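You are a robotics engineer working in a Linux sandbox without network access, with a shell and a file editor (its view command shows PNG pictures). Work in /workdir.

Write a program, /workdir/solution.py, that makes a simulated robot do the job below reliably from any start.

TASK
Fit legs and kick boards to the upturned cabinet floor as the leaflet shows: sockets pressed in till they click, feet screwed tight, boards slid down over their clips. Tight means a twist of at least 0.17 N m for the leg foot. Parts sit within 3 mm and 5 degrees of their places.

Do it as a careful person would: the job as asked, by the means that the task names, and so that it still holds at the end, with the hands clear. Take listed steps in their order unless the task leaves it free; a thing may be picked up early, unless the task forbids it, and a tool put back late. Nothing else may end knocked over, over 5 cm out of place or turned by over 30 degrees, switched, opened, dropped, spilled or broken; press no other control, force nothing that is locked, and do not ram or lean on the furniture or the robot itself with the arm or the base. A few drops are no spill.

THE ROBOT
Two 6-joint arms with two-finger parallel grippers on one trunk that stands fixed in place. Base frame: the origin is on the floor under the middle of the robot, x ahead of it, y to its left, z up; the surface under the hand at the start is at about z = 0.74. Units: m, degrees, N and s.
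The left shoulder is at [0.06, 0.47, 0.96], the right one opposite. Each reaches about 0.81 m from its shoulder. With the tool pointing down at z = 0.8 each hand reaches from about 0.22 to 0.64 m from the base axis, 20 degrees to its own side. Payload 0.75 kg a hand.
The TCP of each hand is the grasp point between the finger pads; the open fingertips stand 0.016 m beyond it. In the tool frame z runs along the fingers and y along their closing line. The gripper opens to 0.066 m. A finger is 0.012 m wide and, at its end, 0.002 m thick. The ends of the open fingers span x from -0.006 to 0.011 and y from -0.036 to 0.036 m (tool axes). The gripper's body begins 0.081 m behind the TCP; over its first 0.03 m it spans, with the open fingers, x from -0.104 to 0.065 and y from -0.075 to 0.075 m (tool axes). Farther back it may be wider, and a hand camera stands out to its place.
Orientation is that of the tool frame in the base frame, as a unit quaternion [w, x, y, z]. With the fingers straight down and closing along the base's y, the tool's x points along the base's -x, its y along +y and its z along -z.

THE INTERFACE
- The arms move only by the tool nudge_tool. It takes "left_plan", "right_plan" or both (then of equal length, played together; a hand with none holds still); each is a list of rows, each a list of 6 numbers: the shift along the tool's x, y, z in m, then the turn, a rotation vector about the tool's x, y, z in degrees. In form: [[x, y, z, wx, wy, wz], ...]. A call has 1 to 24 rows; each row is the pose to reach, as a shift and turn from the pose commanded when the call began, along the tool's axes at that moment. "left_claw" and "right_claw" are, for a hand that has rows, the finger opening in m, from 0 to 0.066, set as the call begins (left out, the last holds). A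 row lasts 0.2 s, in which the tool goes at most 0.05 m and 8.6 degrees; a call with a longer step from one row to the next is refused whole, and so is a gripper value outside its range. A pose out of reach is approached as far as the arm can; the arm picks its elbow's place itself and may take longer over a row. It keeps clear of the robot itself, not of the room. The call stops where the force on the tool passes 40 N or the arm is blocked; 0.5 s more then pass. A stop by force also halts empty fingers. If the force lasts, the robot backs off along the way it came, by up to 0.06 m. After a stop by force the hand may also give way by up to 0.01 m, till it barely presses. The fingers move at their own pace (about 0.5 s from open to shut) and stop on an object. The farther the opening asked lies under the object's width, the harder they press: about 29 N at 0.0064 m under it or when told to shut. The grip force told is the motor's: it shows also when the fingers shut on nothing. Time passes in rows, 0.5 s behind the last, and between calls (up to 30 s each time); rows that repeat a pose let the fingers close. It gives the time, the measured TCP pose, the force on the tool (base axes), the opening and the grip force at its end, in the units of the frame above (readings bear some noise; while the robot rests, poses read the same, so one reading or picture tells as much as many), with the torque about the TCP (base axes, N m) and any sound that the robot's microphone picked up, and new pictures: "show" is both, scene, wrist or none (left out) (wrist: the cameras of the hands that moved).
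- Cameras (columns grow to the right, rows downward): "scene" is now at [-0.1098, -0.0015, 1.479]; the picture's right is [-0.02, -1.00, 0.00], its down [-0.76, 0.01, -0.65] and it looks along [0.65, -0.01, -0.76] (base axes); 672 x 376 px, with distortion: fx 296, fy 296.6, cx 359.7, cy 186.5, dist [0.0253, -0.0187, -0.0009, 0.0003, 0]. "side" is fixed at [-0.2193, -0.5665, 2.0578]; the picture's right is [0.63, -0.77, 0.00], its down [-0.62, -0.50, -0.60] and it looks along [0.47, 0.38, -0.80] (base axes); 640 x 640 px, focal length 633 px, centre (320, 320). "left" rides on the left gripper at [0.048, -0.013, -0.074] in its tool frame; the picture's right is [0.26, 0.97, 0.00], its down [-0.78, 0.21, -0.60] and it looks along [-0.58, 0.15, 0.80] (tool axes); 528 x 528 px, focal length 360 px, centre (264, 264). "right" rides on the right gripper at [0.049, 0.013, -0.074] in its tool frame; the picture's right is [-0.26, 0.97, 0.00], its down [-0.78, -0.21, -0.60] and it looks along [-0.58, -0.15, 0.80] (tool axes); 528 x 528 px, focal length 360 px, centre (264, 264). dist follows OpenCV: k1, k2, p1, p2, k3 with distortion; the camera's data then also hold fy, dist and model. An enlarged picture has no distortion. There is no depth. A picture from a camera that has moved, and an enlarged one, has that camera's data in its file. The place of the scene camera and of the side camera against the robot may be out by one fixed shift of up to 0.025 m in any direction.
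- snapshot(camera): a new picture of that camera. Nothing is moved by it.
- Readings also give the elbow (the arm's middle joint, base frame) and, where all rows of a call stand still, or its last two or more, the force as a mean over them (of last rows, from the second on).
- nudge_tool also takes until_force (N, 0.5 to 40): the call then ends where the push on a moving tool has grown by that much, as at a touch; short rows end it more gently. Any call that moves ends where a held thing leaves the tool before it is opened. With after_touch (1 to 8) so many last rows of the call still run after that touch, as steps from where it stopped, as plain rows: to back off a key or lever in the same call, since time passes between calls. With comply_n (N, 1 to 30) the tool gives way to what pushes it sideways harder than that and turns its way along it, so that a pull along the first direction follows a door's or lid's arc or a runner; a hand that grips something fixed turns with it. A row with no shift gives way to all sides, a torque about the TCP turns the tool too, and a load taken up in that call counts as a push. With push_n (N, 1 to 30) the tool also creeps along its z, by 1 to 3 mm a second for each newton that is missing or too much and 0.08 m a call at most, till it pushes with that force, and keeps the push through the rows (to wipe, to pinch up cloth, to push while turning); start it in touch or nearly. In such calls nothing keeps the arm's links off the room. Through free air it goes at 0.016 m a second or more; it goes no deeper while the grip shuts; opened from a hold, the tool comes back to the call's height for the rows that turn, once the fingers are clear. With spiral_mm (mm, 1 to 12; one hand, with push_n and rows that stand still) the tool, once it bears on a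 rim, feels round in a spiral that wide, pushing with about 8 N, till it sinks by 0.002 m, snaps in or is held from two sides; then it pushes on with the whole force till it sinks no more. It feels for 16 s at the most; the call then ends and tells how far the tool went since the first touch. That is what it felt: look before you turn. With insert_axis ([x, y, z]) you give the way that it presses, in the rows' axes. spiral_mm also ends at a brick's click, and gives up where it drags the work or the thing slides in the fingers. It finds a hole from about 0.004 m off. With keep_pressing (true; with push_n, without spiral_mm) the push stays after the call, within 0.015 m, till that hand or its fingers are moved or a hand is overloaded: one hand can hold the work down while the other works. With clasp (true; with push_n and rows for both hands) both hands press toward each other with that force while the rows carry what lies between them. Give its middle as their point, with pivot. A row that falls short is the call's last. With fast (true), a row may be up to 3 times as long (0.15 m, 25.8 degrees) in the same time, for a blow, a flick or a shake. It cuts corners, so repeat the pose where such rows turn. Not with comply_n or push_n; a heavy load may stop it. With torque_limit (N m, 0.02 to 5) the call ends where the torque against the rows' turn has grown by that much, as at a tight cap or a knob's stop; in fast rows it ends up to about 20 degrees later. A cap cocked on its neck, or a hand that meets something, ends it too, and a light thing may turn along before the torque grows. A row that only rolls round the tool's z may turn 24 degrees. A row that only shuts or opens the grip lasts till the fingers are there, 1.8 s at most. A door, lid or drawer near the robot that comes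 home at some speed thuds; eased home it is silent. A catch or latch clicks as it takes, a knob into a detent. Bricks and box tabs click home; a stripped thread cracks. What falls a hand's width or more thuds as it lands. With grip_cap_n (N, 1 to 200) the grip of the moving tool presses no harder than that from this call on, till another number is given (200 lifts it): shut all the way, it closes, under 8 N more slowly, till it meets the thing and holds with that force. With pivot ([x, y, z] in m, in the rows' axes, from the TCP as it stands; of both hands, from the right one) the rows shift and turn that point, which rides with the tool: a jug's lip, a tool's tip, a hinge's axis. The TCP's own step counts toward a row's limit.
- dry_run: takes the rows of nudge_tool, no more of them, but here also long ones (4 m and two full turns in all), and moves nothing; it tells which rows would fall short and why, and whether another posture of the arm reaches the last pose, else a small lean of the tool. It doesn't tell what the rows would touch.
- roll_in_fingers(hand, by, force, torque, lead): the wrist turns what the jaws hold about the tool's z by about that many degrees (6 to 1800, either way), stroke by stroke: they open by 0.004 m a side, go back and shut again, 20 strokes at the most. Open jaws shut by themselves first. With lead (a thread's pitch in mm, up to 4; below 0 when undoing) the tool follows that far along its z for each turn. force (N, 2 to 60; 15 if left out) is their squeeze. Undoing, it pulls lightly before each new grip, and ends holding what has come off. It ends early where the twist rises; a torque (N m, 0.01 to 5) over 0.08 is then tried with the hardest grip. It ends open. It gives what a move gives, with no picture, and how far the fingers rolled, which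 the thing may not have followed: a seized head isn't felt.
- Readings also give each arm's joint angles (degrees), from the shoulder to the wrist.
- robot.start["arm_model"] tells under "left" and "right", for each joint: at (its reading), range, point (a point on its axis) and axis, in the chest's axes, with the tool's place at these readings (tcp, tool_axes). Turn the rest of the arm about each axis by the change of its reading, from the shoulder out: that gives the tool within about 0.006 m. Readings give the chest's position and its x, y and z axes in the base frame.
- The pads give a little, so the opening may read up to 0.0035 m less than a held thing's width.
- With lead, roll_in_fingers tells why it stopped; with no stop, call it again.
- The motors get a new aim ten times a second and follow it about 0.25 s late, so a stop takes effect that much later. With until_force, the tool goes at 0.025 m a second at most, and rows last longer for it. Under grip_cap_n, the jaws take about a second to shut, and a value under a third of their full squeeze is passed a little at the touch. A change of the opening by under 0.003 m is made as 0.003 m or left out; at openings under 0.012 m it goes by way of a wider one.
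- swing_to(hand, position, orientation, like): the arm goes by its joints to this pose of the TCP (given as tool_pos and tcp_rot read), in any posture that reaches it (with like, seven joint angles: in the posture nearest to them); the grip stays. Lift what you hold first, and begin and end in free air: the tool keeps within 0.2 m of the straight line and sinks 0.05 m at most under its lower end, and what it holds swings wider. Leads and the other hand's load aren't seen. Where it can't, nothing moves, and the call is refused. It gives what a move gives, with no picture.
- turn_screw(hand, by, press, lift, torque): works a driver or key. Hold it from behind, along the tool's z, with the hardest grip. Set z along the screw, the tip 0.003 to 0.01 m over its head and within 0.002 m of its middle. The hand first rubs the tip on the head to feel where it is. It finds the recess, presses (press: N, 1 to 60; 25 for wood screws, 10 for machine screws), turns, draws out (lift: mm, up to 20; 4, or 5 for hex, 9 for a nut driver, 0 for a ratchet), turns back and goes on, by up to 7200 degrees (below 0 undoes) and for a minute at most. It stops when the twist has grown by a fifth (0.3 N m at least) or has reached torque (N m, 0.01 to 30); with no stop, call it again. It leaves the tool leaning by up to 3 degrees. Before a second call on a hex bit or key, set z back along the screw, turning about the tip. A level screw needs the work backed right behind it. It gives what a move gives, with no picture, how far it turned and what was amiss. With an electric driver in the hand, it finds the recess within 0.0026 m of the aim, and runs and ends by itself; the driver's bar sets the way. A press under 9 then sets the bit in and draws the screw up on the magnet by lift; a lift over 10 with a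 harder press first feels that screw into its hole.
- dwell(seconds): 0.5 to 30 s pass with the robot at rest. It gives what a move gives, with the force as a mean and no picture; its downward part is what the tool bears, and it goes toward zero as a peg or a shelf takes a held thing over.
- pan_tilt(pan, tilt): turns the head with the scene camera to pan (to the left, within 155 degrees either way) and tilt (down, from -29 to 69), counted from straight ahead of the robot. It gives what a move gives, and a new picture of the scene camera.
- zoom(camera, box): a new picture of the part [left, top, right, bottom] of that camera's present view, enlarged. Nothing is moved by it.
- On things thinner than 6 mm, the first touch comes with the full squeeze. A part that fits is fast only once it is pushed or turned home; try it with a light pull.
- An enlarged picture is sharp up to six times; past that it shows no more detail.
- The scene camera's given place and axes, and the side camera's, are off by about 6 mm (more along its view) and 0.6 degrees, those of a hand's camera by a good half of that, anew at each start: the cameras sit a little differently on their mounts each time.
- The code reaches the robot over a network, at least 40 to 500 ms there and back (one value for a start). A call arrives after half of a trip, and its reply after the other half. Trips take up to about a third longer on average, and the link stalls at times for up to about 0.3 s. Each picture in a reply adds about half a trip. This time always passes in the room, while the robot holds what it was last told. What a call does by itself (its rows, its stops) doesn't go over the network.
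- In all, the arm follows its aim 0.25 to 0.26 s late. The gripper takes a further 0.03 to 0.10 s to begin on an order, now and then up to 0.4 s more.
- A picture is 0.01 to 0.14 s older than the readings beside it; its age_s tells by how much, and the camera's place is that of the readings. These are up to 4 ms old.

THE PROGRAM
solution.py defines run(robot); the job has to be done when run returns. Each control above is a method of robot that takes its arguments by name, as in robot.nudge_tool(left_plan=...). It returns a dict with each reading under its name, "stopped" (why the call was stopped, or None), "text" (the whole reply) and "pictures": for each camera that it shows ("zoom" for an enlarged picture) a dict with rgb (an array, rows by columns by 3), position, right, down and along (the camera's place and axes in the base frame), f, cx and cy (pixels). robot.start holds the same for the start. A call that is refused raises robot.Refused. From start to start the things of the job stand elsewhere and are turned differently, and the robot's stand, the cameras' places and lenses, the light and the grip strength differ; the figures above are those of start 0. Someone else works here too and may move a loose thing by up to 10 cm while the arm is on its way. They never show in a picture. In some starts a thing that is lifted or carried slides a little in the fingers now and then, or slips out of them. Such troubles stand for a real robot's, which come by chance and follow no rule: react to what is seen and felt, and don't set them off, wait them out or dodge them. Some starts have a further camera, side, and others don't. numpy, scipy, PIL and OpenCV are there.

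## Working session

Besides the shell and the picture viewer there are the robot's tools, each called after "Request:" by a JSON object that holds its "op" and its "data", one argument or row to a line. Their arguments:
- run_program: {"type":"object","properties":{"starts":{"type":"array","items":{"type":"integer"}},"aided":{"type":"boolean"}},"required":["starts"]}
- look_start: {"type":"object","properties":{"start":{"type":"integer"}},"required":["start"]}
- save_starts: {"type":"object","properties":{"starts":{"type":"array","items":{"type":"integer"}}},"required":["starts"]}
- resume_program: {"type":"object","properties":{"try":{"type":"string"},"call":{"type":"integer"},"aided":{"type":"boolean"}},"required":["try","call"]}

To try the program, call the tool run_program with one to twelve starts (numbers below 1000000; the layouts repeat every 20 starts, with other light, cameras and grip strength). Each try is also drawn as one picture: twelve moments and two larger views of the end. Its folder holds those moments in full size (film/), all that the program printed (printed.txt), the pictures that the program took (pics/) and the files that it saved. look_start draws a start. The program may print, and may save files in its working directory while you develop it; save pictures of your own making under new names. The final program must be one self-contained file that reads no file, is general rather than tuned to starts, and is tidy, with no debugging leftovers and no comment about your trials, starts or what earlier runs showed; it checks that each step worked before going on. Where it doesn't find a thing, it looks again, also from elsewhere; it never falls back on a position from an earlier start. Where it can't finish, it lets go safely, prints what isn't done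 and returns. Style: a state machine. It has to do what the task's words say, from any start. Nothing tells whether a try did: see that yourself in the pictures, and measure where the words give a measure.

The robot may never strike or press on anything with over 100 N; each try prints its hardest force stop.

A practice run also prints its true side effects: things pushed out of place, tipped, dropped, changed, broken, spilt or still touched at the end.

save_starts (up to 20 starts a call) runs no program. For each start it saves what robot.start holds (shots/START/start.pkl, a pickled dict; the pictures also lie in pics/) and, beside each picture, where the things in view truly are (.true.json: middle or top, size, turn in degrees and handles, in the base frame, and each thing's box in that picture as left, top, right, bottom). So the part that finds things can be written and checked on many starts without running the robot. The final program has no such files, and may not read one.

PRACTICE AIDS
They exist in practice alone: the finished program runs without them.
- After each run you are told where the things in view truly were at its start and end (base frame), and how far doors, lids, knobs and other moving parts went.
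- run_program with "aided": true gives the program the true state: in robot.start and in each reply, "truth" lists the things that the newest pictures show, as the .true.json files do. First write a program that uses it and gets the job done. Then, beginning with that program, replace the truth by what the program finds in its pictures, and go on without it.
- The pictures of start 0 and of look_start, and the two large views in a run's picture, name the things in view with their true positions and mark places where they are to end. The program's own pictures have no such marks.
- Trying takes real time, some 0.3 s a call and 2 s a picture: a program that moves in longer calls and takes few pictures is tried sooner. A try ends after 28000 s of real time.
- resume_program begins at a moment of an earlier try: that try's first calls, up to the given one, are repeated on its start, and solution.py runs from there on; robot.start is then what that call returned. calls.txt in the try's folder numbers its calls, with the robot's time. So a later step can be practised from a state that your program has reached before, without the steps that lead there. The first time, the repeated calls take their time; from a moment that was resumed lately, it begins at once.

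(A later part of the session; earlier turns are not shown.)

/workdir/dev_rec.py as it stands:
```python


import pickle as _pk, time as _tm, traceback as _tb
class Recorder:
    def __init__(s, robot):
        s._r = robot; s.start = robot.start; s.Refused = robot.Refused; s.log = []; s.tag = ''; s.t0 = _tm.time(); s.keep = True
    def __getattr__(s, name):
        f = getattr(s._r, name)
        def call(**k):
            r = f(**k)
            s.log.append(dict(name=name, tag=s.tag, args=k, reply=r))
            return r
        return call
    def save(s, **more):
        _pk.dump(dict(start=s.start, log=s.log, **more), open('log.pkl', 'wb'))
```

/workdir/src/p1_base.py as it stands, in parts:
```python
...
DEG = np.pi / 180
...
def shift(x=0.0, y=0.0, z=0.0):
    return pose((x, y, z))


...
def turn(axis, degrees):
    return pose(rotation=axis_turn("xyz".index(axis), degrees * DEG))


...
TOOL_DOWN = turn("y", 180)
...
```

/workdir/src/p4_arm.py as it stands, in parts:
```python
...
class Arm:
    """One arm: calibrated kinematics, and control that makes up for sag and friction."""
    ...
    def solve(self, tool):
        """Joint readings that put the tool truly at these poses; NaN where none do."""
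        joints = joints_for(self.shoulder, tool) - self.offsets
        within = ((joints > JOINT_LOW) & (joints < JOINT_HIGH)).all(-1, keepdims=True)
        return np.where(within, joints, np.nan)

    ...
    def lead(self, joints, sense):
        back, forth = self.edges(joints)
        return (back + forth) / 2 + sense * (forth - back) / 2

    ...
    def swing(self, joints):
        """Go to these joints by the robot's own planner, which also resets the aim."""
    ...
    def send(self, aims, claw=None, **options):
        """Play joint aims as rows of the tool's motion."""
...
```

Request:
{"op": "run_program", "data": {
  "starts": [0]
}}

```text
start 0: the program ran to its end; ended at 124 s after 155 calls; force stops 0; side effects: none; picture: runs/009_start0/film.png
truly, at the start (base frame, m): leg post middle [0.671, 0.342, 0.78], turned -5.0 degrees; leg post middle [0.285, 0.141, 0.78], turned -83.0 degrees; leg post middle [0.472, 0.499, 0.78], turned 76.0 degrees; leg post middle [0.61, 0.279, 0.78], turned -123.0 degrees; kick board clip middle [0.569, 0.416, 0.747], turned 128.0 degrees; kick board clip middle [0.427, 0.42, 0.747], turned 111.0 degrees; kick board clip middle [0.307, 0.559, 0.747], turned 176.0 degrees; kick board clip middle [0.756, 0.391, 0.747], turned -66.0 degrees; long kick board middle [0.731, -0.405, 0.785], turned 83.0 degrees; short kick board middle [0.308, -0.344, 0.785], turned 101.0 degrees; corner trim middle [0.658, -0.416, 0.785], turned -128.0 degrees; leg socket middle [0.335, 0.252, 0.76], turned -94.0 degrees; leg socket middle [0.309, 0.366, 0.76], turned -83.0 degrees; leg socket middle [0.671, 0.05, 0.76], turned -35.0 degrees; leg socket middle [0.501, 0.255, 0.76], turned -158.0 degrees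; leg foot middle [0.563, -0.42, 0.759], turned -98.0 degrees
truly, at the end (base frame, m): leg post middle [0.671, 0.342, 0.78], turned -5.0 degrees; leg post middle [0.285, 0.141, 0.78], turned -83.0 degrees; leg post middle [0.472, 0.499, 0.78], turned 76.0 degrees; leg post middle [0.61, 0.279, 0.78], turned -123.0 degrees; kick board clip middle [0.569, 0.416, 0.747], turned 128.0 degrees; kick board clip middle [0.427, 0.42, 0.747], turned 111.0 degrees; kick board clip middle [0.307, 0.559, 0.747], turned 176.0 degrees; kick board clip middle [0.756, 0.391, 0.747], turned -66.0 degrees; long kick board middle [0.731, -0.405, 0.785], turned 83.0 degrees; short kick board middle [0.308, -0.344, 0.785], turned 101.0 degrees; corner trim middle [0.658, -0.416, 0.785], turned -128.0 degrees; leg socket middle [0.335, 0.252, 0.76], turned -94.0 degrees; leg socket middle [0.309, 0.366, 0.76], turned -83.0 degrees; leg socket middle [0.671, 0.05, 0.76], turned -35.0 degrees; leg socket middle [0.501, 0.255, 0.76], turned -158.0 degrees; leg foot middle [0.563, -0.42, 0.759], turned -98.0 degrees
```

```bash
cd /workdir; cat runs/009_start0/o.txt
```

```text
posture [-42.79  10.45  98.31  16.02  57.32 -49.83]
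J1 1 [ -0.01   0.01   0.01   0.01   0.03   0.05   0.04   0.06   0.07   0.09   0.10   0.15   0.23   0.25   0.26   0.26   0.28   0.28]
J1 3 [ -0.00   0.03   0.04   0.05   0.06   0.07   0.08   0.07   0.08   0.08   0.10   0.15   0.18   0.22   0.26   0.25   0.26   0.28]
J1 4 [  0.03   0.01   0.01   0.01  -0.00   0.00  -0.00  -0.05  -0.04  -0.07  -0.07  -0.05  -0.08  -0.08  -0.07  -0.10  -0.12   0.08]
J1 5 [  0.02   0.02   0.01   0.01   0.00   0.01   0.01   0.02   0.02   0.04   0.03  -0.05  -0.06  -0.08  -0.11  -0.09  -0.09  -0.01]
J1 6 [ -0.00   0.01   0.01   0.01   0.02   0.02   0.02   0.04   0.04   0.06   0.06   0.02   0.12   0.12   0.12   0.13   0.19   0.10]
J6 1 [  0.01   0.02   0.02   0.03   0.02   0.05   0.05   0.07   0.06   0.08   0.08   0.08   0.09   0.09   0.10   0.10   0.10   0.10]
J6 3 [  0.01   0.02   0.04   0.08   0.08   0.09   0.11   0.12   0.11   0.11   0.11   0.11   0.15   0.14   0.16   0.17   0.16   0.16]
J6 5 [ -0.00   0.00  -0.08  -0.11  -0.08  -0.09  -0.09  -0.10  -0.11  -0.09  -0.09  -0.08  -0.11  -0.11  -0.11  -0.13  -0.10  -0.10]
J6 6 [  0.00   0.00   0.43   0.43   0.43   0.44   0.44   0.82   0.82   0.84   0.84   1.21   1.21   1.22   1.21   1.64   1.64   1.64]
J5 1 [  0.00   0.04   0.03   0.04   0.05   0.05   0.05   0.06   0.09   0.09   0.09   0.10   0.10   0.11   0.11   0.12   0.09   0.08]
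J5 4 [  0.00   0.06   0.12   0.12   0.12   0.17   0.17   0.17   0.09   0.08   0.08   0.09   0.09   0.09   0.09   0.08   0.30   0.30]
J5 5 [  0.00   0.21   0.31   0.33   0.34   0.34   0.23   0.20   0.83   0.87   0.86   0.86   0.86   0.83   0.83   0.83   1.19   1.19]
J5 6 [  0.00  -0.04  -0.09  -0.09  -0.08  -0.20  -0.21  -0.21  -0.19  -0.19  -0.19  -0.18  -0.18  -0.18  -0.19  -0.23  -0.43  -0.43]
weak 2 [ -0.12  -0.17  -0.21  -0.38  -0.45  -0.57  -0.74  -0.80  -0.90  -0.96  -1.08  -1.26  -1.32  -1.46  -1.62  -1.67  -1.70  -1.90]
weak 3 [  0.21   0.57   0.69   0.97   1.09   1.37   1.67   1.85   2.06   2.20   2.45   2.67   2.96   3.11   3.28   3.56   3.59   3.84]
weak 4 [ -0.00   0.00   0.00  -0.00   0.00  -0.00  -0.02  -0.02   0.03   0.03   0.01   0.00   0.08   0.08   0.07   0.19   0.19   0.19]
weak 5 [ -0.08  -0.32  -0.41  -0.50  -0.60  -0.73  -0.79  -0.90  -1.09  -1.18  -1.33  -1.42  -1.64  -1.69  -1.70  -1.80  -1.80  -1.84]
weak 6 [ -0.01   0.01   0.00  -0.01  -0.02  -0.03  -0.03  -0.04  -0.02  -0.03  -0.03  -0.05  -0.03  -0.03  -0.04  -0.13  -0.13  -0.14]
posture [-43.83  39.15  56.82  27.24  60.22 -52.52]
J1 1 [  0.00   0.01   0.03   0.03   0.05   0.05   0.05   0.06   0.06   0.07   0.08   0.10   0.14   0.15   0.16   0.23   0.23   0.31]
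J1 2 [ -0.01   0.01   0.04   0.05   0.04   0.05   0.05   0.07   0.07   0.08   0.12   0.10   0.13   0.13   0.14   0.13   0.14   0.15]
J1 3 [  0.01  -0.01  -0.08  -0.07  -0.11  -0.11  -0.11  -0.15  -0.16  -0.17  -0.23  -0.21  -0.26  -0.27  -0.27  -0.28  -0.29  -0.29]
J1 4 [  0.00  -0.03  -0.06  -0.06  -0.16  -0.16  -0.16  -0.17  -0.17  -0.16  -0.15  -0.19  -0.16  -0.16  -0.16  -0.22  -0.22  -0.28]
J1 5 [ -0.06  -0.11  -0.08  -0.08   0.09   0.08   0.08   0.10   0.10   0.08   0.11   0.09   0.14   0.13   0.13   0.13   0.12   0.08]
J6 1 [  0.01   0.01   0.02   0.05   0.04   0.04   0.05   0.05   0.07   0.06   0.07   0.07   0.07   0.09   0.09   0.10   0.10   0.10]
J6 2 [  0.00   0.00   0.02   0.02   0.03   0.03   0.05   0.05   0.06   0.07   0.07   0.08   0.09   0.11   0.10   0.10   0.11   0.11]
J6 3 [  0.01   0.02   0.02   0.19   0.24   0.23   0.19   0.19   0.19   0.18   0.18   0.19   0.18   0.14   0.13   0.12   0.13   0.13]
J6 4 [  0.00   0.00   0.00   0.24   0.27   0.28   0.28   0.28   0.42   0.46   0.46   0.46   0.23   0.18   0.18   0.19   0.32   0.32]
J6 5 [  0.00   0.00  -0.01  -0.13   0.29   0.28   0.29   0.29   0.05   0.07   0.07   0.07   0.28   0.27   0.27   0.26   0.21   0.21]
J6 6 [  0.00   0.00   0.00   0.01   0.14   0.14   0.14   0.14   0.38   0.38   0.39   0.38   1.10   1.11   1.11   1.11   1.37   1.37]
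J5 3 [  0.00   0.01   0.00   0.01   0.10   0.05   0.05   0.10   0.10   0.38   0.31   0.31   0.32   0.32   0.32   0.58   0.61   0.43]
J5 4 [  0.00   0.00   0.00   0.00  -0.05  -0.05  -0.05  -0.05  -0.02  -0.01  -0.04   0.01  -0.03  -0.03  -0.03  -0.01  -0.01  -0.11]
J5 5 [  0.00   0.00  -0.01  -0.01   0.37   0.39   0.39   0.36   0.38   0.16   1.07   0.97   0.89   0.88   0.88   0.59   0.57   1.42]
weak 2 [ -0.01  -0.11  -0.13  -0.24  -0.25  -0.58  -0.58  -0.70  -0.72  -0.89  -1.05  -1.19  -1.30  -1.33  -1.34  -1.47  -1.52  -1.56]
weak 3 [  0.01   0.16   0.22   0.57   0.57   1.11   1.10   1.49   1.50   1.79   2.02   2.23   2.59   2.62   2.61   2.99   3.00   3.04]
weak 4 [  0.02   0.05   0.04   0.12   0.13   0.10   0.10   0.11   0.10   0.10   0.10   0.10   0.22   0.22   0.22   0.09  -0.07  -0.09]
weak 5 [  0.01   0.05   0.02  -0.19  -0.18  -0.52  -0.52  -0.81  -0.81  -0.87  -0.96  -1.02  -1.26  -1.26  -1.25  -1.20  -0.90  -0.92]
weak 6 [ -0.06  -0.17  -0.17  -0.29  -0.28  -0.30  -0.30  -0.31  -0.30  -0.27  -0.28  -0.29  -0.28  -0.28  -0.28  -0.32  -0.31  -0.29]
```

```bash
cd /workdir
cat > exp8.py <<'EOF'
def run(robot):
    robot=Recorder(robot); np.set_printoptions(precision=2,suppress=True,linewidth=170,formatter={'float':lambda v:f'{v:6.2f}'})
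    a=Arm(robot,'left'); b=Arm(robot,'right'); b.swing(b.solve(shift(.25,-.55,1.05)@TOOL_DOWN))
    out=open('o.txt','w')
    def sw(aim):
        a.swing(aim-a.lead(aim,0)-(a.lead(aim-a.lead(aim,0),0)-a.lead(aim,0)))
    for T in (shift(.56,.1,.96)@turn('y',-35)@TOOL_DOWN,):
        q=a.solve(T); a.swing(q); print('posture',q/DEG,file=out)
        for name,d,pre,n in(('J1',[.025,0,0,0,0,0],2,14),('J6',[0,0,0,0,0,.1],2,14),('J5',[0,0,0,0,.08,0],2,14),('weak',[0,-.1,.2,0,-.1,0],7,14)):
            d=np.array(d)*DEG; sw(a.aim+d/abs(d).max()*pre*DEG); q0=a.joints; S=[]
            for i in range(n):
                sw(a.aim+d); S.append((a.joints-q0)/DEG)
            S=np.array(S)
            for j in range(6):
                if abs(S[:,j]).max()>.09: print(name,j+1,S[:,j],file=out)
        print([l['reply']['time_s'] for l in robot.log[-5:]],robot.log[-1]['reply']['text'][:100],file=out)
        sw(a.aim+np.array([0,.5,0,0,0,0])*DEG); base=a.aim
        for s in(.4,-.4,0,.4,-.4,0):
            q0=a.joints; sw(base+np.array([0,s,0,0,0,0])*DEG); print('J2',s,(a.joints-q0)/DEG,(a.aim-a.joints)/DEG,file=out)
        q0=a.joints; a.send([a.aim]*3); print('nudge hold',(a.joints-q0)/DEG,file=out)
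    out.close(); robot.save()
EOF
cat src/p1_base.py src/p4_arm.py dev_rec.py exp8.py > solution.py
```

```text
(no output)
```

Request:
{"op": "run_program", "data": {
  "starts": [0]
}}

```text
start 0: the program ran to its end; ended at 56 s after 70 calls; force stops 0; side effects: none; picture: runs/010_start0/film.png
truly, at the start (base frame, m): leg post middle [0.671, 0.342, 0.78], turned -5.0 degrees; leg post middle [0.285, 0.141, 0.78], turned -83.0 degrees; leg post middle [0.472, 0.499, 0.78], turned 76.0 degrees; leg post middle [0.61, 0.279, 0.78], turned -123.0 degrees; kick board clip middle [0.569, 0.416, 0.747], turned 128.0 degrees; kick board clip middle [0.427, 0.42, 0.747], turned 111.0 degrees; kick board clip middle [0.307, 0.559, 0.747], turned 176.0 degrees; kick board clip middle [0.756, 0.391, 0.747], turned -66.0 degrees; long kick board middle [0.731, -0.405, 0.785], turned 83.0 degrees; short kick board middle [0.308, -0.344, 0.785], turned 101.0 degrees; corner trim middle [0.658, -0.416, 0.785], turned -128.0 degrees; leg socket middle [0.335, 0.252, 0.76], turned -94.0 degrees; leg socket middle [0.309, 0.366, 0.76], turned -83.0 degrees; leg socket middle [0.671, 0.05, 0.76], turned -35.0 degrees; leg socket middle [0.501, 0.255, 0.76], turned -158.0 degrees; leg foot middle [0.563, -0.42, 0.759], turned -98.0 degrees
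truly, at the end (base frame, m): leg post middle [0.671, 0.342, 0.78], turned -5.0 degrees; leg post middle [0.285, 0.141, 0.78], turned -83.0 degrees; leg post middle [0.472, 0.499, 0.78], turned 76.0 degrees; leg post middle [0.61, 0.279, 0.78], turned -123.0 degrees; kick board clip middle [0.569, 0.416, 0.747], turned 128.0 degrees; kick board clip middle [0.427, 0.42, 0.747], turned 111.0 degrees; kick board clip middle [0.307, 0.559, 0.747], turned 176.0 degrees; kick board clip middle [0.756, 0.391, 0.747], turned -66.0 degrees; long kick board middle [0.731, -0.405, 0.785], turned 83.0 degrees; short kick board middle [0.308, -0.344, 0.785], turned 101.0 degrees; corner trim middle [0.658, -0.416, 0.785], turned -128.0 degrees; leg socket middle [0.335, 0.252, 0.76], turned -94.0 degrees; leg socket middle [0.309, 0.366, 0.76], turned -83.0 degrees; leg socket middle [0.671, 0.05, 0.76], turned -35.0 degrees; leg socket middle [0.501, 0.255, 0.76], turned -158.0 degrees; leg foot middle [0.563, -0.42, 0.759], turned -98.0 degrees
```

```bash
cd /workdir; cat runs/010_start0/o.txt
```

```text
posture [-43.83  39.15  56.82  27.24  60.22 -52.52]
J1 1 [  0.01   0.01   0.01   0.03   0.02   0.04   0.04   0.06   0.06   0.11   0.12   0.18   0.19   0.25]
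J1 2 [  0.01   0.03   0.03   0.03   0.04   0.04   0.04   0.04   0.06   0.04   0.04   0.07   0.10   0.09]
J1 3 [ -0.01  -0.04  -0.04  -0.04  -0.10  -0.11  -0.13  -0.13  -0.18  -0.18  -0.19  -0.23  -0.22  -0.20]
J1 4 [  0.02   0.03   0.04   0.04  -0.07  -0.12  -0.12  -0.15  -0.15  -0.14  -0.15  -0.16  -0.16  -0.19]
J1 5 [  0.03   0.04   0.03   0.03   0.34   0.34   0.33   0.30   0.32   0.33   0.32   0.33   0.31   0.29]
J6 2 [ -0.00   0.00   0.00   0.03   0.06   0.06   0.06   0.15   0.12   0.11   0.12   0.11   0.11   0.12]
J6 3 [  0.01   0.01   0.01  -0.04  -0.09  -0.09  -0.09  -0.28  -0.18  -0.12  -0.11  -0.09  -0.08  -0.08]
J6 4 [ -0.04  -0.04  -0.04  -0.06   0.19   0.19   0.19  -0.00   0.00   0.01   0.05   0.02   0.02   0.02]
J6 5 [  0.01   0.01   0.01   0.27   0.29   0.29   0.29   0.48  -0.04  -0.07  -0.05   0.07   0.07   0.07]
J6 6 [  0.11   0.12   0.12   0.34   0.30   0.30   0.30   1.14   1.13   1.12   1.12   1.30   1.30   1.31]
J5 2 [ -0.01   0.03   0.03   0.05   0.05   0.05   0.04   0.05   0.07   0.09   0.09   0.10   0.09   0.09]
J5 3 [  0.02  -0.04  -0.04  -0.09  -0.11  -0.09  -0.04  -0.04  -0.02  -0.07  -0.06  -0.08  -0.04  -0.04]
J5 4 [ -0.05   0.03  -0.00  -0.00   0.05   0.05   0.06   0.09   0.16   0.15   0.15   0.16   0.15   0.15]
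J5 5 [  0.01   0.56   0.58   0.60   0.57   0.51   0.48   0.50   1.15   1.17   1.18   1.19   1.14   1.14]
J5 6 [  0.02   0.08   0.09   0.10   0.03   0.04   0.03   0.03   0.03   0.03   0.03   0.03   0.03   0.03]
weak 2 [ -0.10  -0.19  -0.26  -0.34  -0.50  -0.52  -0.71  -0.78  -0.95  -1.02  -1.05  -1.59  -1.66  -1.67]
weak 3 [  0.24   0.53   0.70   0.82   1.10   1.11   1.51   1.61   2.01   2.18   2.20   3.14   3.30   3.31]
weak 4 [  0.03   0.04   0.01   0.03   0.04   0.04   0.11   0.11   0.12   0.13   0.13  -0.17  -0.16  -0.16]
weak 5 [ -0.12  -0.25  -0.31  -0.38  -0.51  -0.50  -0.69  -0.69  -0.89  -0.93  -0.93  -1.96  -2.05  -2.05]
weak 6 [ -0.02   0.00   0.00   0.03  -0.04  -0.04  -0.09  -0.10  -0.09  -0.09  -0.09   0.01  -0.01  -0.00]
[46.5, 47.3, 48.0, 48.8, 49.5] time_s: 49.5
left_tool_pos: [0.5521, 0.1367, 0.9457]
left_tcp_rot: [0.279, 0.023, 0.959, 0.029]
left
J2 0.4 [  0.00   0.01  -0.01   0.05  -0.13  -0.03] [  0.13  -1.15  -0.39   0.24   0.25   0.00]
J2 -0.4 [  0.01  -0.01   0.08  -0.09   0.52   0.19] [  0.12  -1.94  -0.47   0.33  -0.27  -0.18]
J2 0 [  0.01  -0.03   0.10   0.12   0.20  -0.06] [  0.11  -1.52  -0.58   0.22  -0.47  -0.13]
J2 0.4 [ -0.00  -0.02   0.01   0.09  -0.40  -0.06] [  0.11  -1.10  -0.58   0.12  -0.07  -0.07]
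J2 -0.4 [ -0.00  -0.02   0.02  -0.08  -0.03   0.06] [  0.11  -1.88  -0.60   0.20  -0.04  -0.12]
J2 0 [  0.02  -0.01  -0.04   0.10  -0.27  -0.03] [  0.09  -1.47  -0.56   0.10   0.23  -0.10]
nudge hold [  0.00  -0.00   0.10   0.01   0.39   0.03]
```

```bash
cd /workdir && ls && ls runs src
```

```text
cal0.py
cal1.py
cal2.py
cal3.py
cal4.py
dev_rec.py
exp1.py
exp2.py
exp3.py
exp4.py
exp5.py
exp6.py
exp7.py
exp8.py
explib.py
pics
runs
shots
solution.py
src
srv0.py
srv1.py
srv2.py
start0
tmp
tools.py
runs:
002_start0
003_start0
004_start0
004_start20
004_start8
005_start0
006_start0
006_start1
006_start2
006_start20
007_start0
008_start0
009_start0
010_start0

src:
p1_base.py
p4_arm.py
```

```bash
cd /workdir && cat src/p1_base.py src/p4_arm.py dev_rec.py
```

```text
"""Fit legs, kick boards and corner trim to an upturned cabinet floor.

The floor's hole pattern calibrates the head camera and both arms. Every part is
then found, measured again from the hand, gripped, measured in the fingers, set
in its place and checked. Poses are 4x4 matrices in the base frame; lengths are
in metres and angles in radians unless a name or a helper says otherwise.
"""
import itertools
from dataclasses import dataclass, field

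import cv2
import numpy as np
from scipy.optimize import least_squares
from scipy.spatial.transform import Rotation

MM = 1e-3
DEG = np.pi / 180
BENCH_Z = 0.74
UP = np.array([0.0, 0.0, 1.0])


# ---------------------------------------------------------------- poses

def pose(position=(0, 0, 0), rotation=None):
    out = np.eye(4)
    out[:3, 3] = position
    if rotation is not None:
        out[:3, :3] = rotation
    return out


def shift(x=0.0, y=0.0, z=0.0):
    return pose((x, y, z))


def axis_turn(axis, angle):
    """Rotation matrices about a coordinate axis, for one angle or an array."""
    angle = np.asarray(angle, float)
    i, j = (axis + 1) % 3, (axis + 2) % 3
    out = np.zeros(angle.shape + (3, 3))
    out[..., axis, axis] = 1
    out[..., i, i] = out[..., j, j] = np.cos(angle)
    out[..., j, i] = np.sin(angle)
    out[..., i, j] = -out[..., j, i]
    return out


def turn(axis, degrees):
    return pose(rotation=axis_turn("xyz".index(axis), degrees * DEG))


def inverse(frame):
    out = np.zeros_like(frame)
    back = np.swapaxes(frame[..., :3, :3], -1, -2)
    out[..., :3, :3] = back
    out[..., :3, 3] = -(back @ frame[..., :3, 3:])[..., 0]
    out[..., 3, 3] = 1
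    return out


def apply(frame, points):
    return points @ np.swapaxes(frame[..., :3, :3], -1, -2) + frame[..., None, :3, 3]


def step_pose(step):
    """The pose for a shift and a rotation vector."""
    return pose(step[:3], cv2.Rodrigues(np.asarray(step[3:], float))[0])


def pose_step(frame):
    """The shift and the rotation vector of a pose."""
    return np.r_[frame[:3, 3], Rotation.from_matrix(frame[:3, :3]).as_rotvec()]


def gap(a, b):
    """Distance and angle between two poses."""
    step = pose_step(inverse(a) @ b)
    return np.linalg.norm(step[:3]), np.linalg.norm(step[3:])


def blend(a, b, share):
    return a @ step_pose(pose_step(inverse(a) @ b) * share)


def heading(frame):
    return np.arctan2(frame[1, 0], frame[0, 0])


def unit(vectors):
    return vectors / np.maximum(np.linalg.norm(vectors, axis=-1, keepdims=True), 1e-12)


def quaternion_pose(position, wxyz):
    return pose(position, Rotation.from_quat(np.roll(wxyz, -1)).as_matrix())


TOOL_DOWN = turn("y", 180)


class Trouble(Exception):
    """A step did not work out."""


# ---------------------------------------------------------------- arms

UPPER_ARM = np.array([0.06, 0.0, 0.30])
FOREARM = 0.30
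HAND_LENGTH = 0.1997
FLANGE = axis_turn(1, np.pi / 2)
JOINT_LOW = np.array([-170, -98, 24, -168, 12, -168]) * DEG
JOINT_HIGH = np.array([170, 66, 172, 168, 121, 168]) * DEG
OPEN = 0.066


def chain(shoulder, joints):
    """Tool poses, and each joint's point and axis, for joint angles (..., 6)."""
    joints = np.asarray(joints, float)
    links = (None, None, UPPER_ARM, np.array([FOREARM, 0, 0]), None, None)
    point = np.broadcast_to(shoulder, joints.shape[:-1] + (3,))
    frame, points, axes = np.eye(3), [], []
    for k, axis in enumerate((2, 1, 1, 0, 1, 0)):
        if links[k] is not None:
            point = point + frame @ links[k]
        frame = frame @ axis_turn(axis, joints[..., k] - (np.pi / 2 if k == 2 else 0))
        points.append(point)
        axes.append(frame[..., axis])
    tool = np.zeros(joints.shape[:-1] + (4, 4))
    tool[..., :3, :3] = frame @ FLANGE
    tool[..., :3, 3] = point + HAND_LENGTH * frame[..., 0]
    tool[..., 3, 3] = 1
    return tool, np.stack(points, -2), np.stack(axes, -2)


def joints_for(shoulder, tool):
    """Elbow-up joint angles for tool poses (..., 4, 4); NaN where out of reach."""
    wrist = tool[..., :3, 3] - HAND_LENGTH * tool[..., :3, 2] - shoulder
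    upper, crank = np.linalg.norm(UPPER_ARM), np.arctan2(UPPER_ARM[0], UPPER_ARM[2])
    cosine = ((wrist ** 2).sum(-1) - upper ** 2 - FOREARM ** 2) / (2 * upper * FOREARM)
    bend = np.arccos(np.where(abs(cosine) < 1, cosine, np.nan))
    waist = np.arctan2(wrist[..., 1], wrist[..., 0])
    lift = (np.arctan2(np.hypot(wrist[..., 0], wrist[..., 1]), wrist[..., 2]) - crank
            - np.arctan2(FOREARM * np.sin(bend), upper + FOREARM * cosine))
    forearm = axis_turn(2, waist) @ axis_turn(1, lift + bend + crank - np.pi / 2)
    rest = np.swapaxes(forearm, -1, -2) @ tool[..., :3, :3] @ FLANGE.T
    return np.stack([waist, lift, bend + crank,
                     np.arctan2(rest[..., 1, 0], -rest[..., 2, 0]),
                     np.arccos(np.clip(rest[..., 0, 0], -1, 1)),
                     np.arctan2(rest[..., 0, 1], rest[..., 0, 2])], -1)


class Arm:
    """One arm: calibrated kinematics, and control that makes up for sag and friction."""

    STIFFNESS = np.array([90.0, 160.0, 130.0, 25.0, 25.0, 12.0])
    TOLERANCE = np.array([0.025, 0.03, 0.04, 0.07, 0.06, 0.12]) * DEG

    def __init__(self, robot, side):
        self.robot, self.side = robot, side
        self.sign = 1 if side == "left" else -1
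        self.mirror = np.array([-self.sign, 1, 1, -self.sign, 1, -self.sign])
        start = robot.start
        self.shoulder = np.array(start["arm_model"][side]["point"][1]) + [0, 0, 0.96]
        self.offsets = np.zeros(6)
        self.given_mount = inverse(self.read_tool(start)) @ camera_pose(start["pictures"][side])
        self.mount = self.given_mount
        self.read(start)
        self.aim = self.joints.copy()
        self.edge_shift = np.zeros((2, 6))
        self.sense = np.zeros(6)
        self.sounds = []

    def read_tool(self, reply):
        return quaternion_pose(reply[self.side + "_tool_pos"], reply[self.side + "_tcp_rot"])

    def read(self, reply):
        """Take in a reply, merging its rounded readings into fine joint angles."""
        rough = np.delete(reply[self.side + "_joint angles"], 2) * DEG * self.mirror
        tool, points, axes = chain(self.shoulder, rough)
        told = self.read_tool(reply)
        elbow_rate = np.cross(axes, points[2] - points).T * [1, 1, 0, 0, 0, 0]
        rates = np.r_[np.cross(axes, tool[:3, 3] - points).T, elbow_rate, axes.T, np.eye(6)]
        errors = np.r_[told[:3, 3] - tool[:3, 3], reply[self.side + "_elbow"] - points[2],
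                       pose_step(told @ inverse(tool))[3:], np.zeros(6)]
        weights = np.repeat([7.0, 3.5, 1.0, 1.0, 1.0], 3)
        self.joints = rough + np.linalg.lstsq(rates * weights[:, None], errors * weights)[0]
        self.force = np.array(reply[self.side + "_ft_force"])
        self.moment = np.array(reply[self.side + "_moment"])
        self.opening = reply[self.side + "_finger_gap"]
        self.grip = reply[self.side + "_grasp_force"]

    def tool_at(self, joints):
        return chain(self.shoulder, joints + self.offsets)[0]

    @property
    def tool(self):
        return self.tool_at(self.joints)

    def solve(self, tool):
        """Joint readings that put the tool truly at these poses; NaN where none do."""
        joints = joints_for(self.shoulder, tool) - self.offsets
        within = ((joints > JOINT_LOW) & (joints < JOINT_HIGH)).all(-1, keepdims=True)
        return np.where(within, joints, np.nan)

    def gravity(self, joints):
        tool, points, axes = chain(self.shoulder, joints)
        masses = ((0.8, 0.3 * points[1] + 0.7 * points[2], 2), (0.7, (points[2] + points[3]) / 2, 3),
                  (0.9, points[3] + tool[:3, :3] @ [-0.015, 0, 0.09], 6))
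        torque = np.zeros(6)
        for mass, centre, count in masses:
            torque[:count] += (np.cross(centre - points, -9.81 * mass * UP) * axes).sum(1)[:count]
        return torque

    def edges(self, joints):
        """How far the aim must lead each joint to move it backward, and forward."""
        torque = self.gravity(joints)
        sag = -np.array([0, 0.16, 0.14, 0.65, 0.55, 0]) * torque
        friction = np.array([0.24, 0.14, 0.5, 0.18, 0.2, 0.3]) + [0, 0.08, 0, 0, 0, 0] * abs(torque)
        return np.array([sag - friction, sag + friction]) * DEG + self.edge_shift

    def lead(self, joints, sense):
        back, forth = self.edges(joints)
        return (back + forth) / 2 + sense * (forth - back) / 2

    def yield_to(self, joints, force, point, moment=(0, 0, 0)):
        """The extra aim that makes the hand exert this force at a point, and this moment."""
        _, points, axes = chain(self.shoulder, joints + self.offsets)
        return (np.cross(axes, point - points) @ force + axes @ moment) / self.STIFFNESS

    def swing(self, joints):
        """Go to these joints by the robot's own planner, which also resets the aim."""
        aim = joints + self.lead(joints, 0)
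        tool = chain(self.shoulder, aim)[0]
        reply = self.robot.swing_to(
            hand=self.side, position=tool[:3, 3].tolist(),
            orientation=np.roll(Rotation.from_matrix(tool[:3, :3]).as_quat(), 1).tolist(),
            like=np.insert(aim * self.mirror / DEG, 2, 0).tolist())
        self.aim, self.sense = aim, np.zeros(6)
        self.read(reply)

    def send(self, aims, claw=None, **options):
        """Play joint aims as rows of the tool's motion."""
        rows, last = [], self.aim
        for aim in aims:
            distance, angle = gap(chain(self.shoulder, last)[0], chain(self.shoulder, aim)[0])
            count = int(max(distance / 0.044, angle / (7.6 * DEG))) + 1
            rows += list(np.linspace(last, aim, count + 1)[1:])
            last = aim
        if claw is not None:
            options[self.side + "_claw"] = float(np.clip(claw, 0, OPEN))
        for first in range(0, len(rows), 24):
            batch = rows[first:first + 24]
            origin = inverse(chain(self.shoulder, self.aim)[0])
            steps = np.array([pose_step(origin @ tool) for tool in chain(self.shoulder, batch)[0]])
            steps[:, 3:] /= DEG
            reply = self.robot.nudge_tool(**{self.side + "_plan": steps.tolist()}, **options)
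            self.aim = batch[-1]
            self.read(reply)
            self.last = reply
            if reply["stopped"]:
                raise Trouble(f"the {self.side} arm was stopped: {reply['stopped']}")

    def follow(self, path, claw=None, extra=0.0):
        """Run along a path of joint readings, leading each joint the way it moves."""
        aims, last = [], self.joints
        for joints in path:
            moving = abs(joints - last) > self.TOLERANCE
            self.sense = np.where(moving, np.sign(joints - last), self.sense)
            last = np.where(moving, joints, last)
            aims.append(joints + self.lead(joints, self.sense) + extra)
        self.send(aims, claw)

    def learn(self, before, goal):
        """Note from the last free move how far the aim has to lead each joint."""
        moved = (self.joints - before) * self.sense > self.TOLERANCE / 2
        wanting = (goal - self.joints) * self.sense > self.TOLERANCE
        lead = self.aim - self.joints + self.sense * (wanting & ~moved) * 0.06 * DEG
        for row, sense in enumerate((-1, 1)):
            seen = (self.sense == sense) & (moved | wanting)
            self.edge_shift[row] += seen * (lead - self.edges(self.joints)[row])
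        self.edge_shift = np.clip(self.edge_shift, -0.7 * DEG, 0.7 * DEG)

    def trim(self, goal, within=0.3 * MM, tries=10, point=(0, 0, 0)):
        """Work the joints in free air until a point of the hand is at its goal."""
        wanted = self.tool_at(goal) @ pose(point)
        for _ in range(tries):
            distance, angle = gap(self.tool @ pose(point), wanted)
            if distance < within and angle < max(0.25 * DEG, within / 0.1):
                break
            before, error = self.joints, goal - self.joints
            active = abs(error) > self.TOLERANCE
            self.sense = np.where(active, np.sign(error), self.sense)
            aim = np.where(active, goal - 0.15 * error + self.lead(goal, self.sense), self.aim)
            self.send([aim])
            self.learn(before, np.where(active, goal, self.joints))
        return gap(self.tool @ pose(point), wanted)[0]


def camera_pose(picture):
    return pose(picture["position"], Rotation.from_matrix(
        np.array([picture["right"], picture["down"], picture["along"]]).T).as_matrix())


import pickle as _pk, time as _tm, traceback as _tb
class Recorder:
    def __init__(s, robot):
        s._r = robot; s.start = robot.start; s.Refused = robot.Refused; s.log = []; s.tag = ''; s.t0 = _tm.time(); s.keep = True
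    def __getattr__(s, name):
        f = getattr(s._r, name)
        def call(**k):
            r = f(**k)
            s.log.append(dict(name=name, tag=s.tag, args=k, reply=r))
            return r
        return call
    def save(s, **more):
        _pk.dump(dict(start=s.start, log=s.log, **more), open('log.pkl', 'wb'))
```

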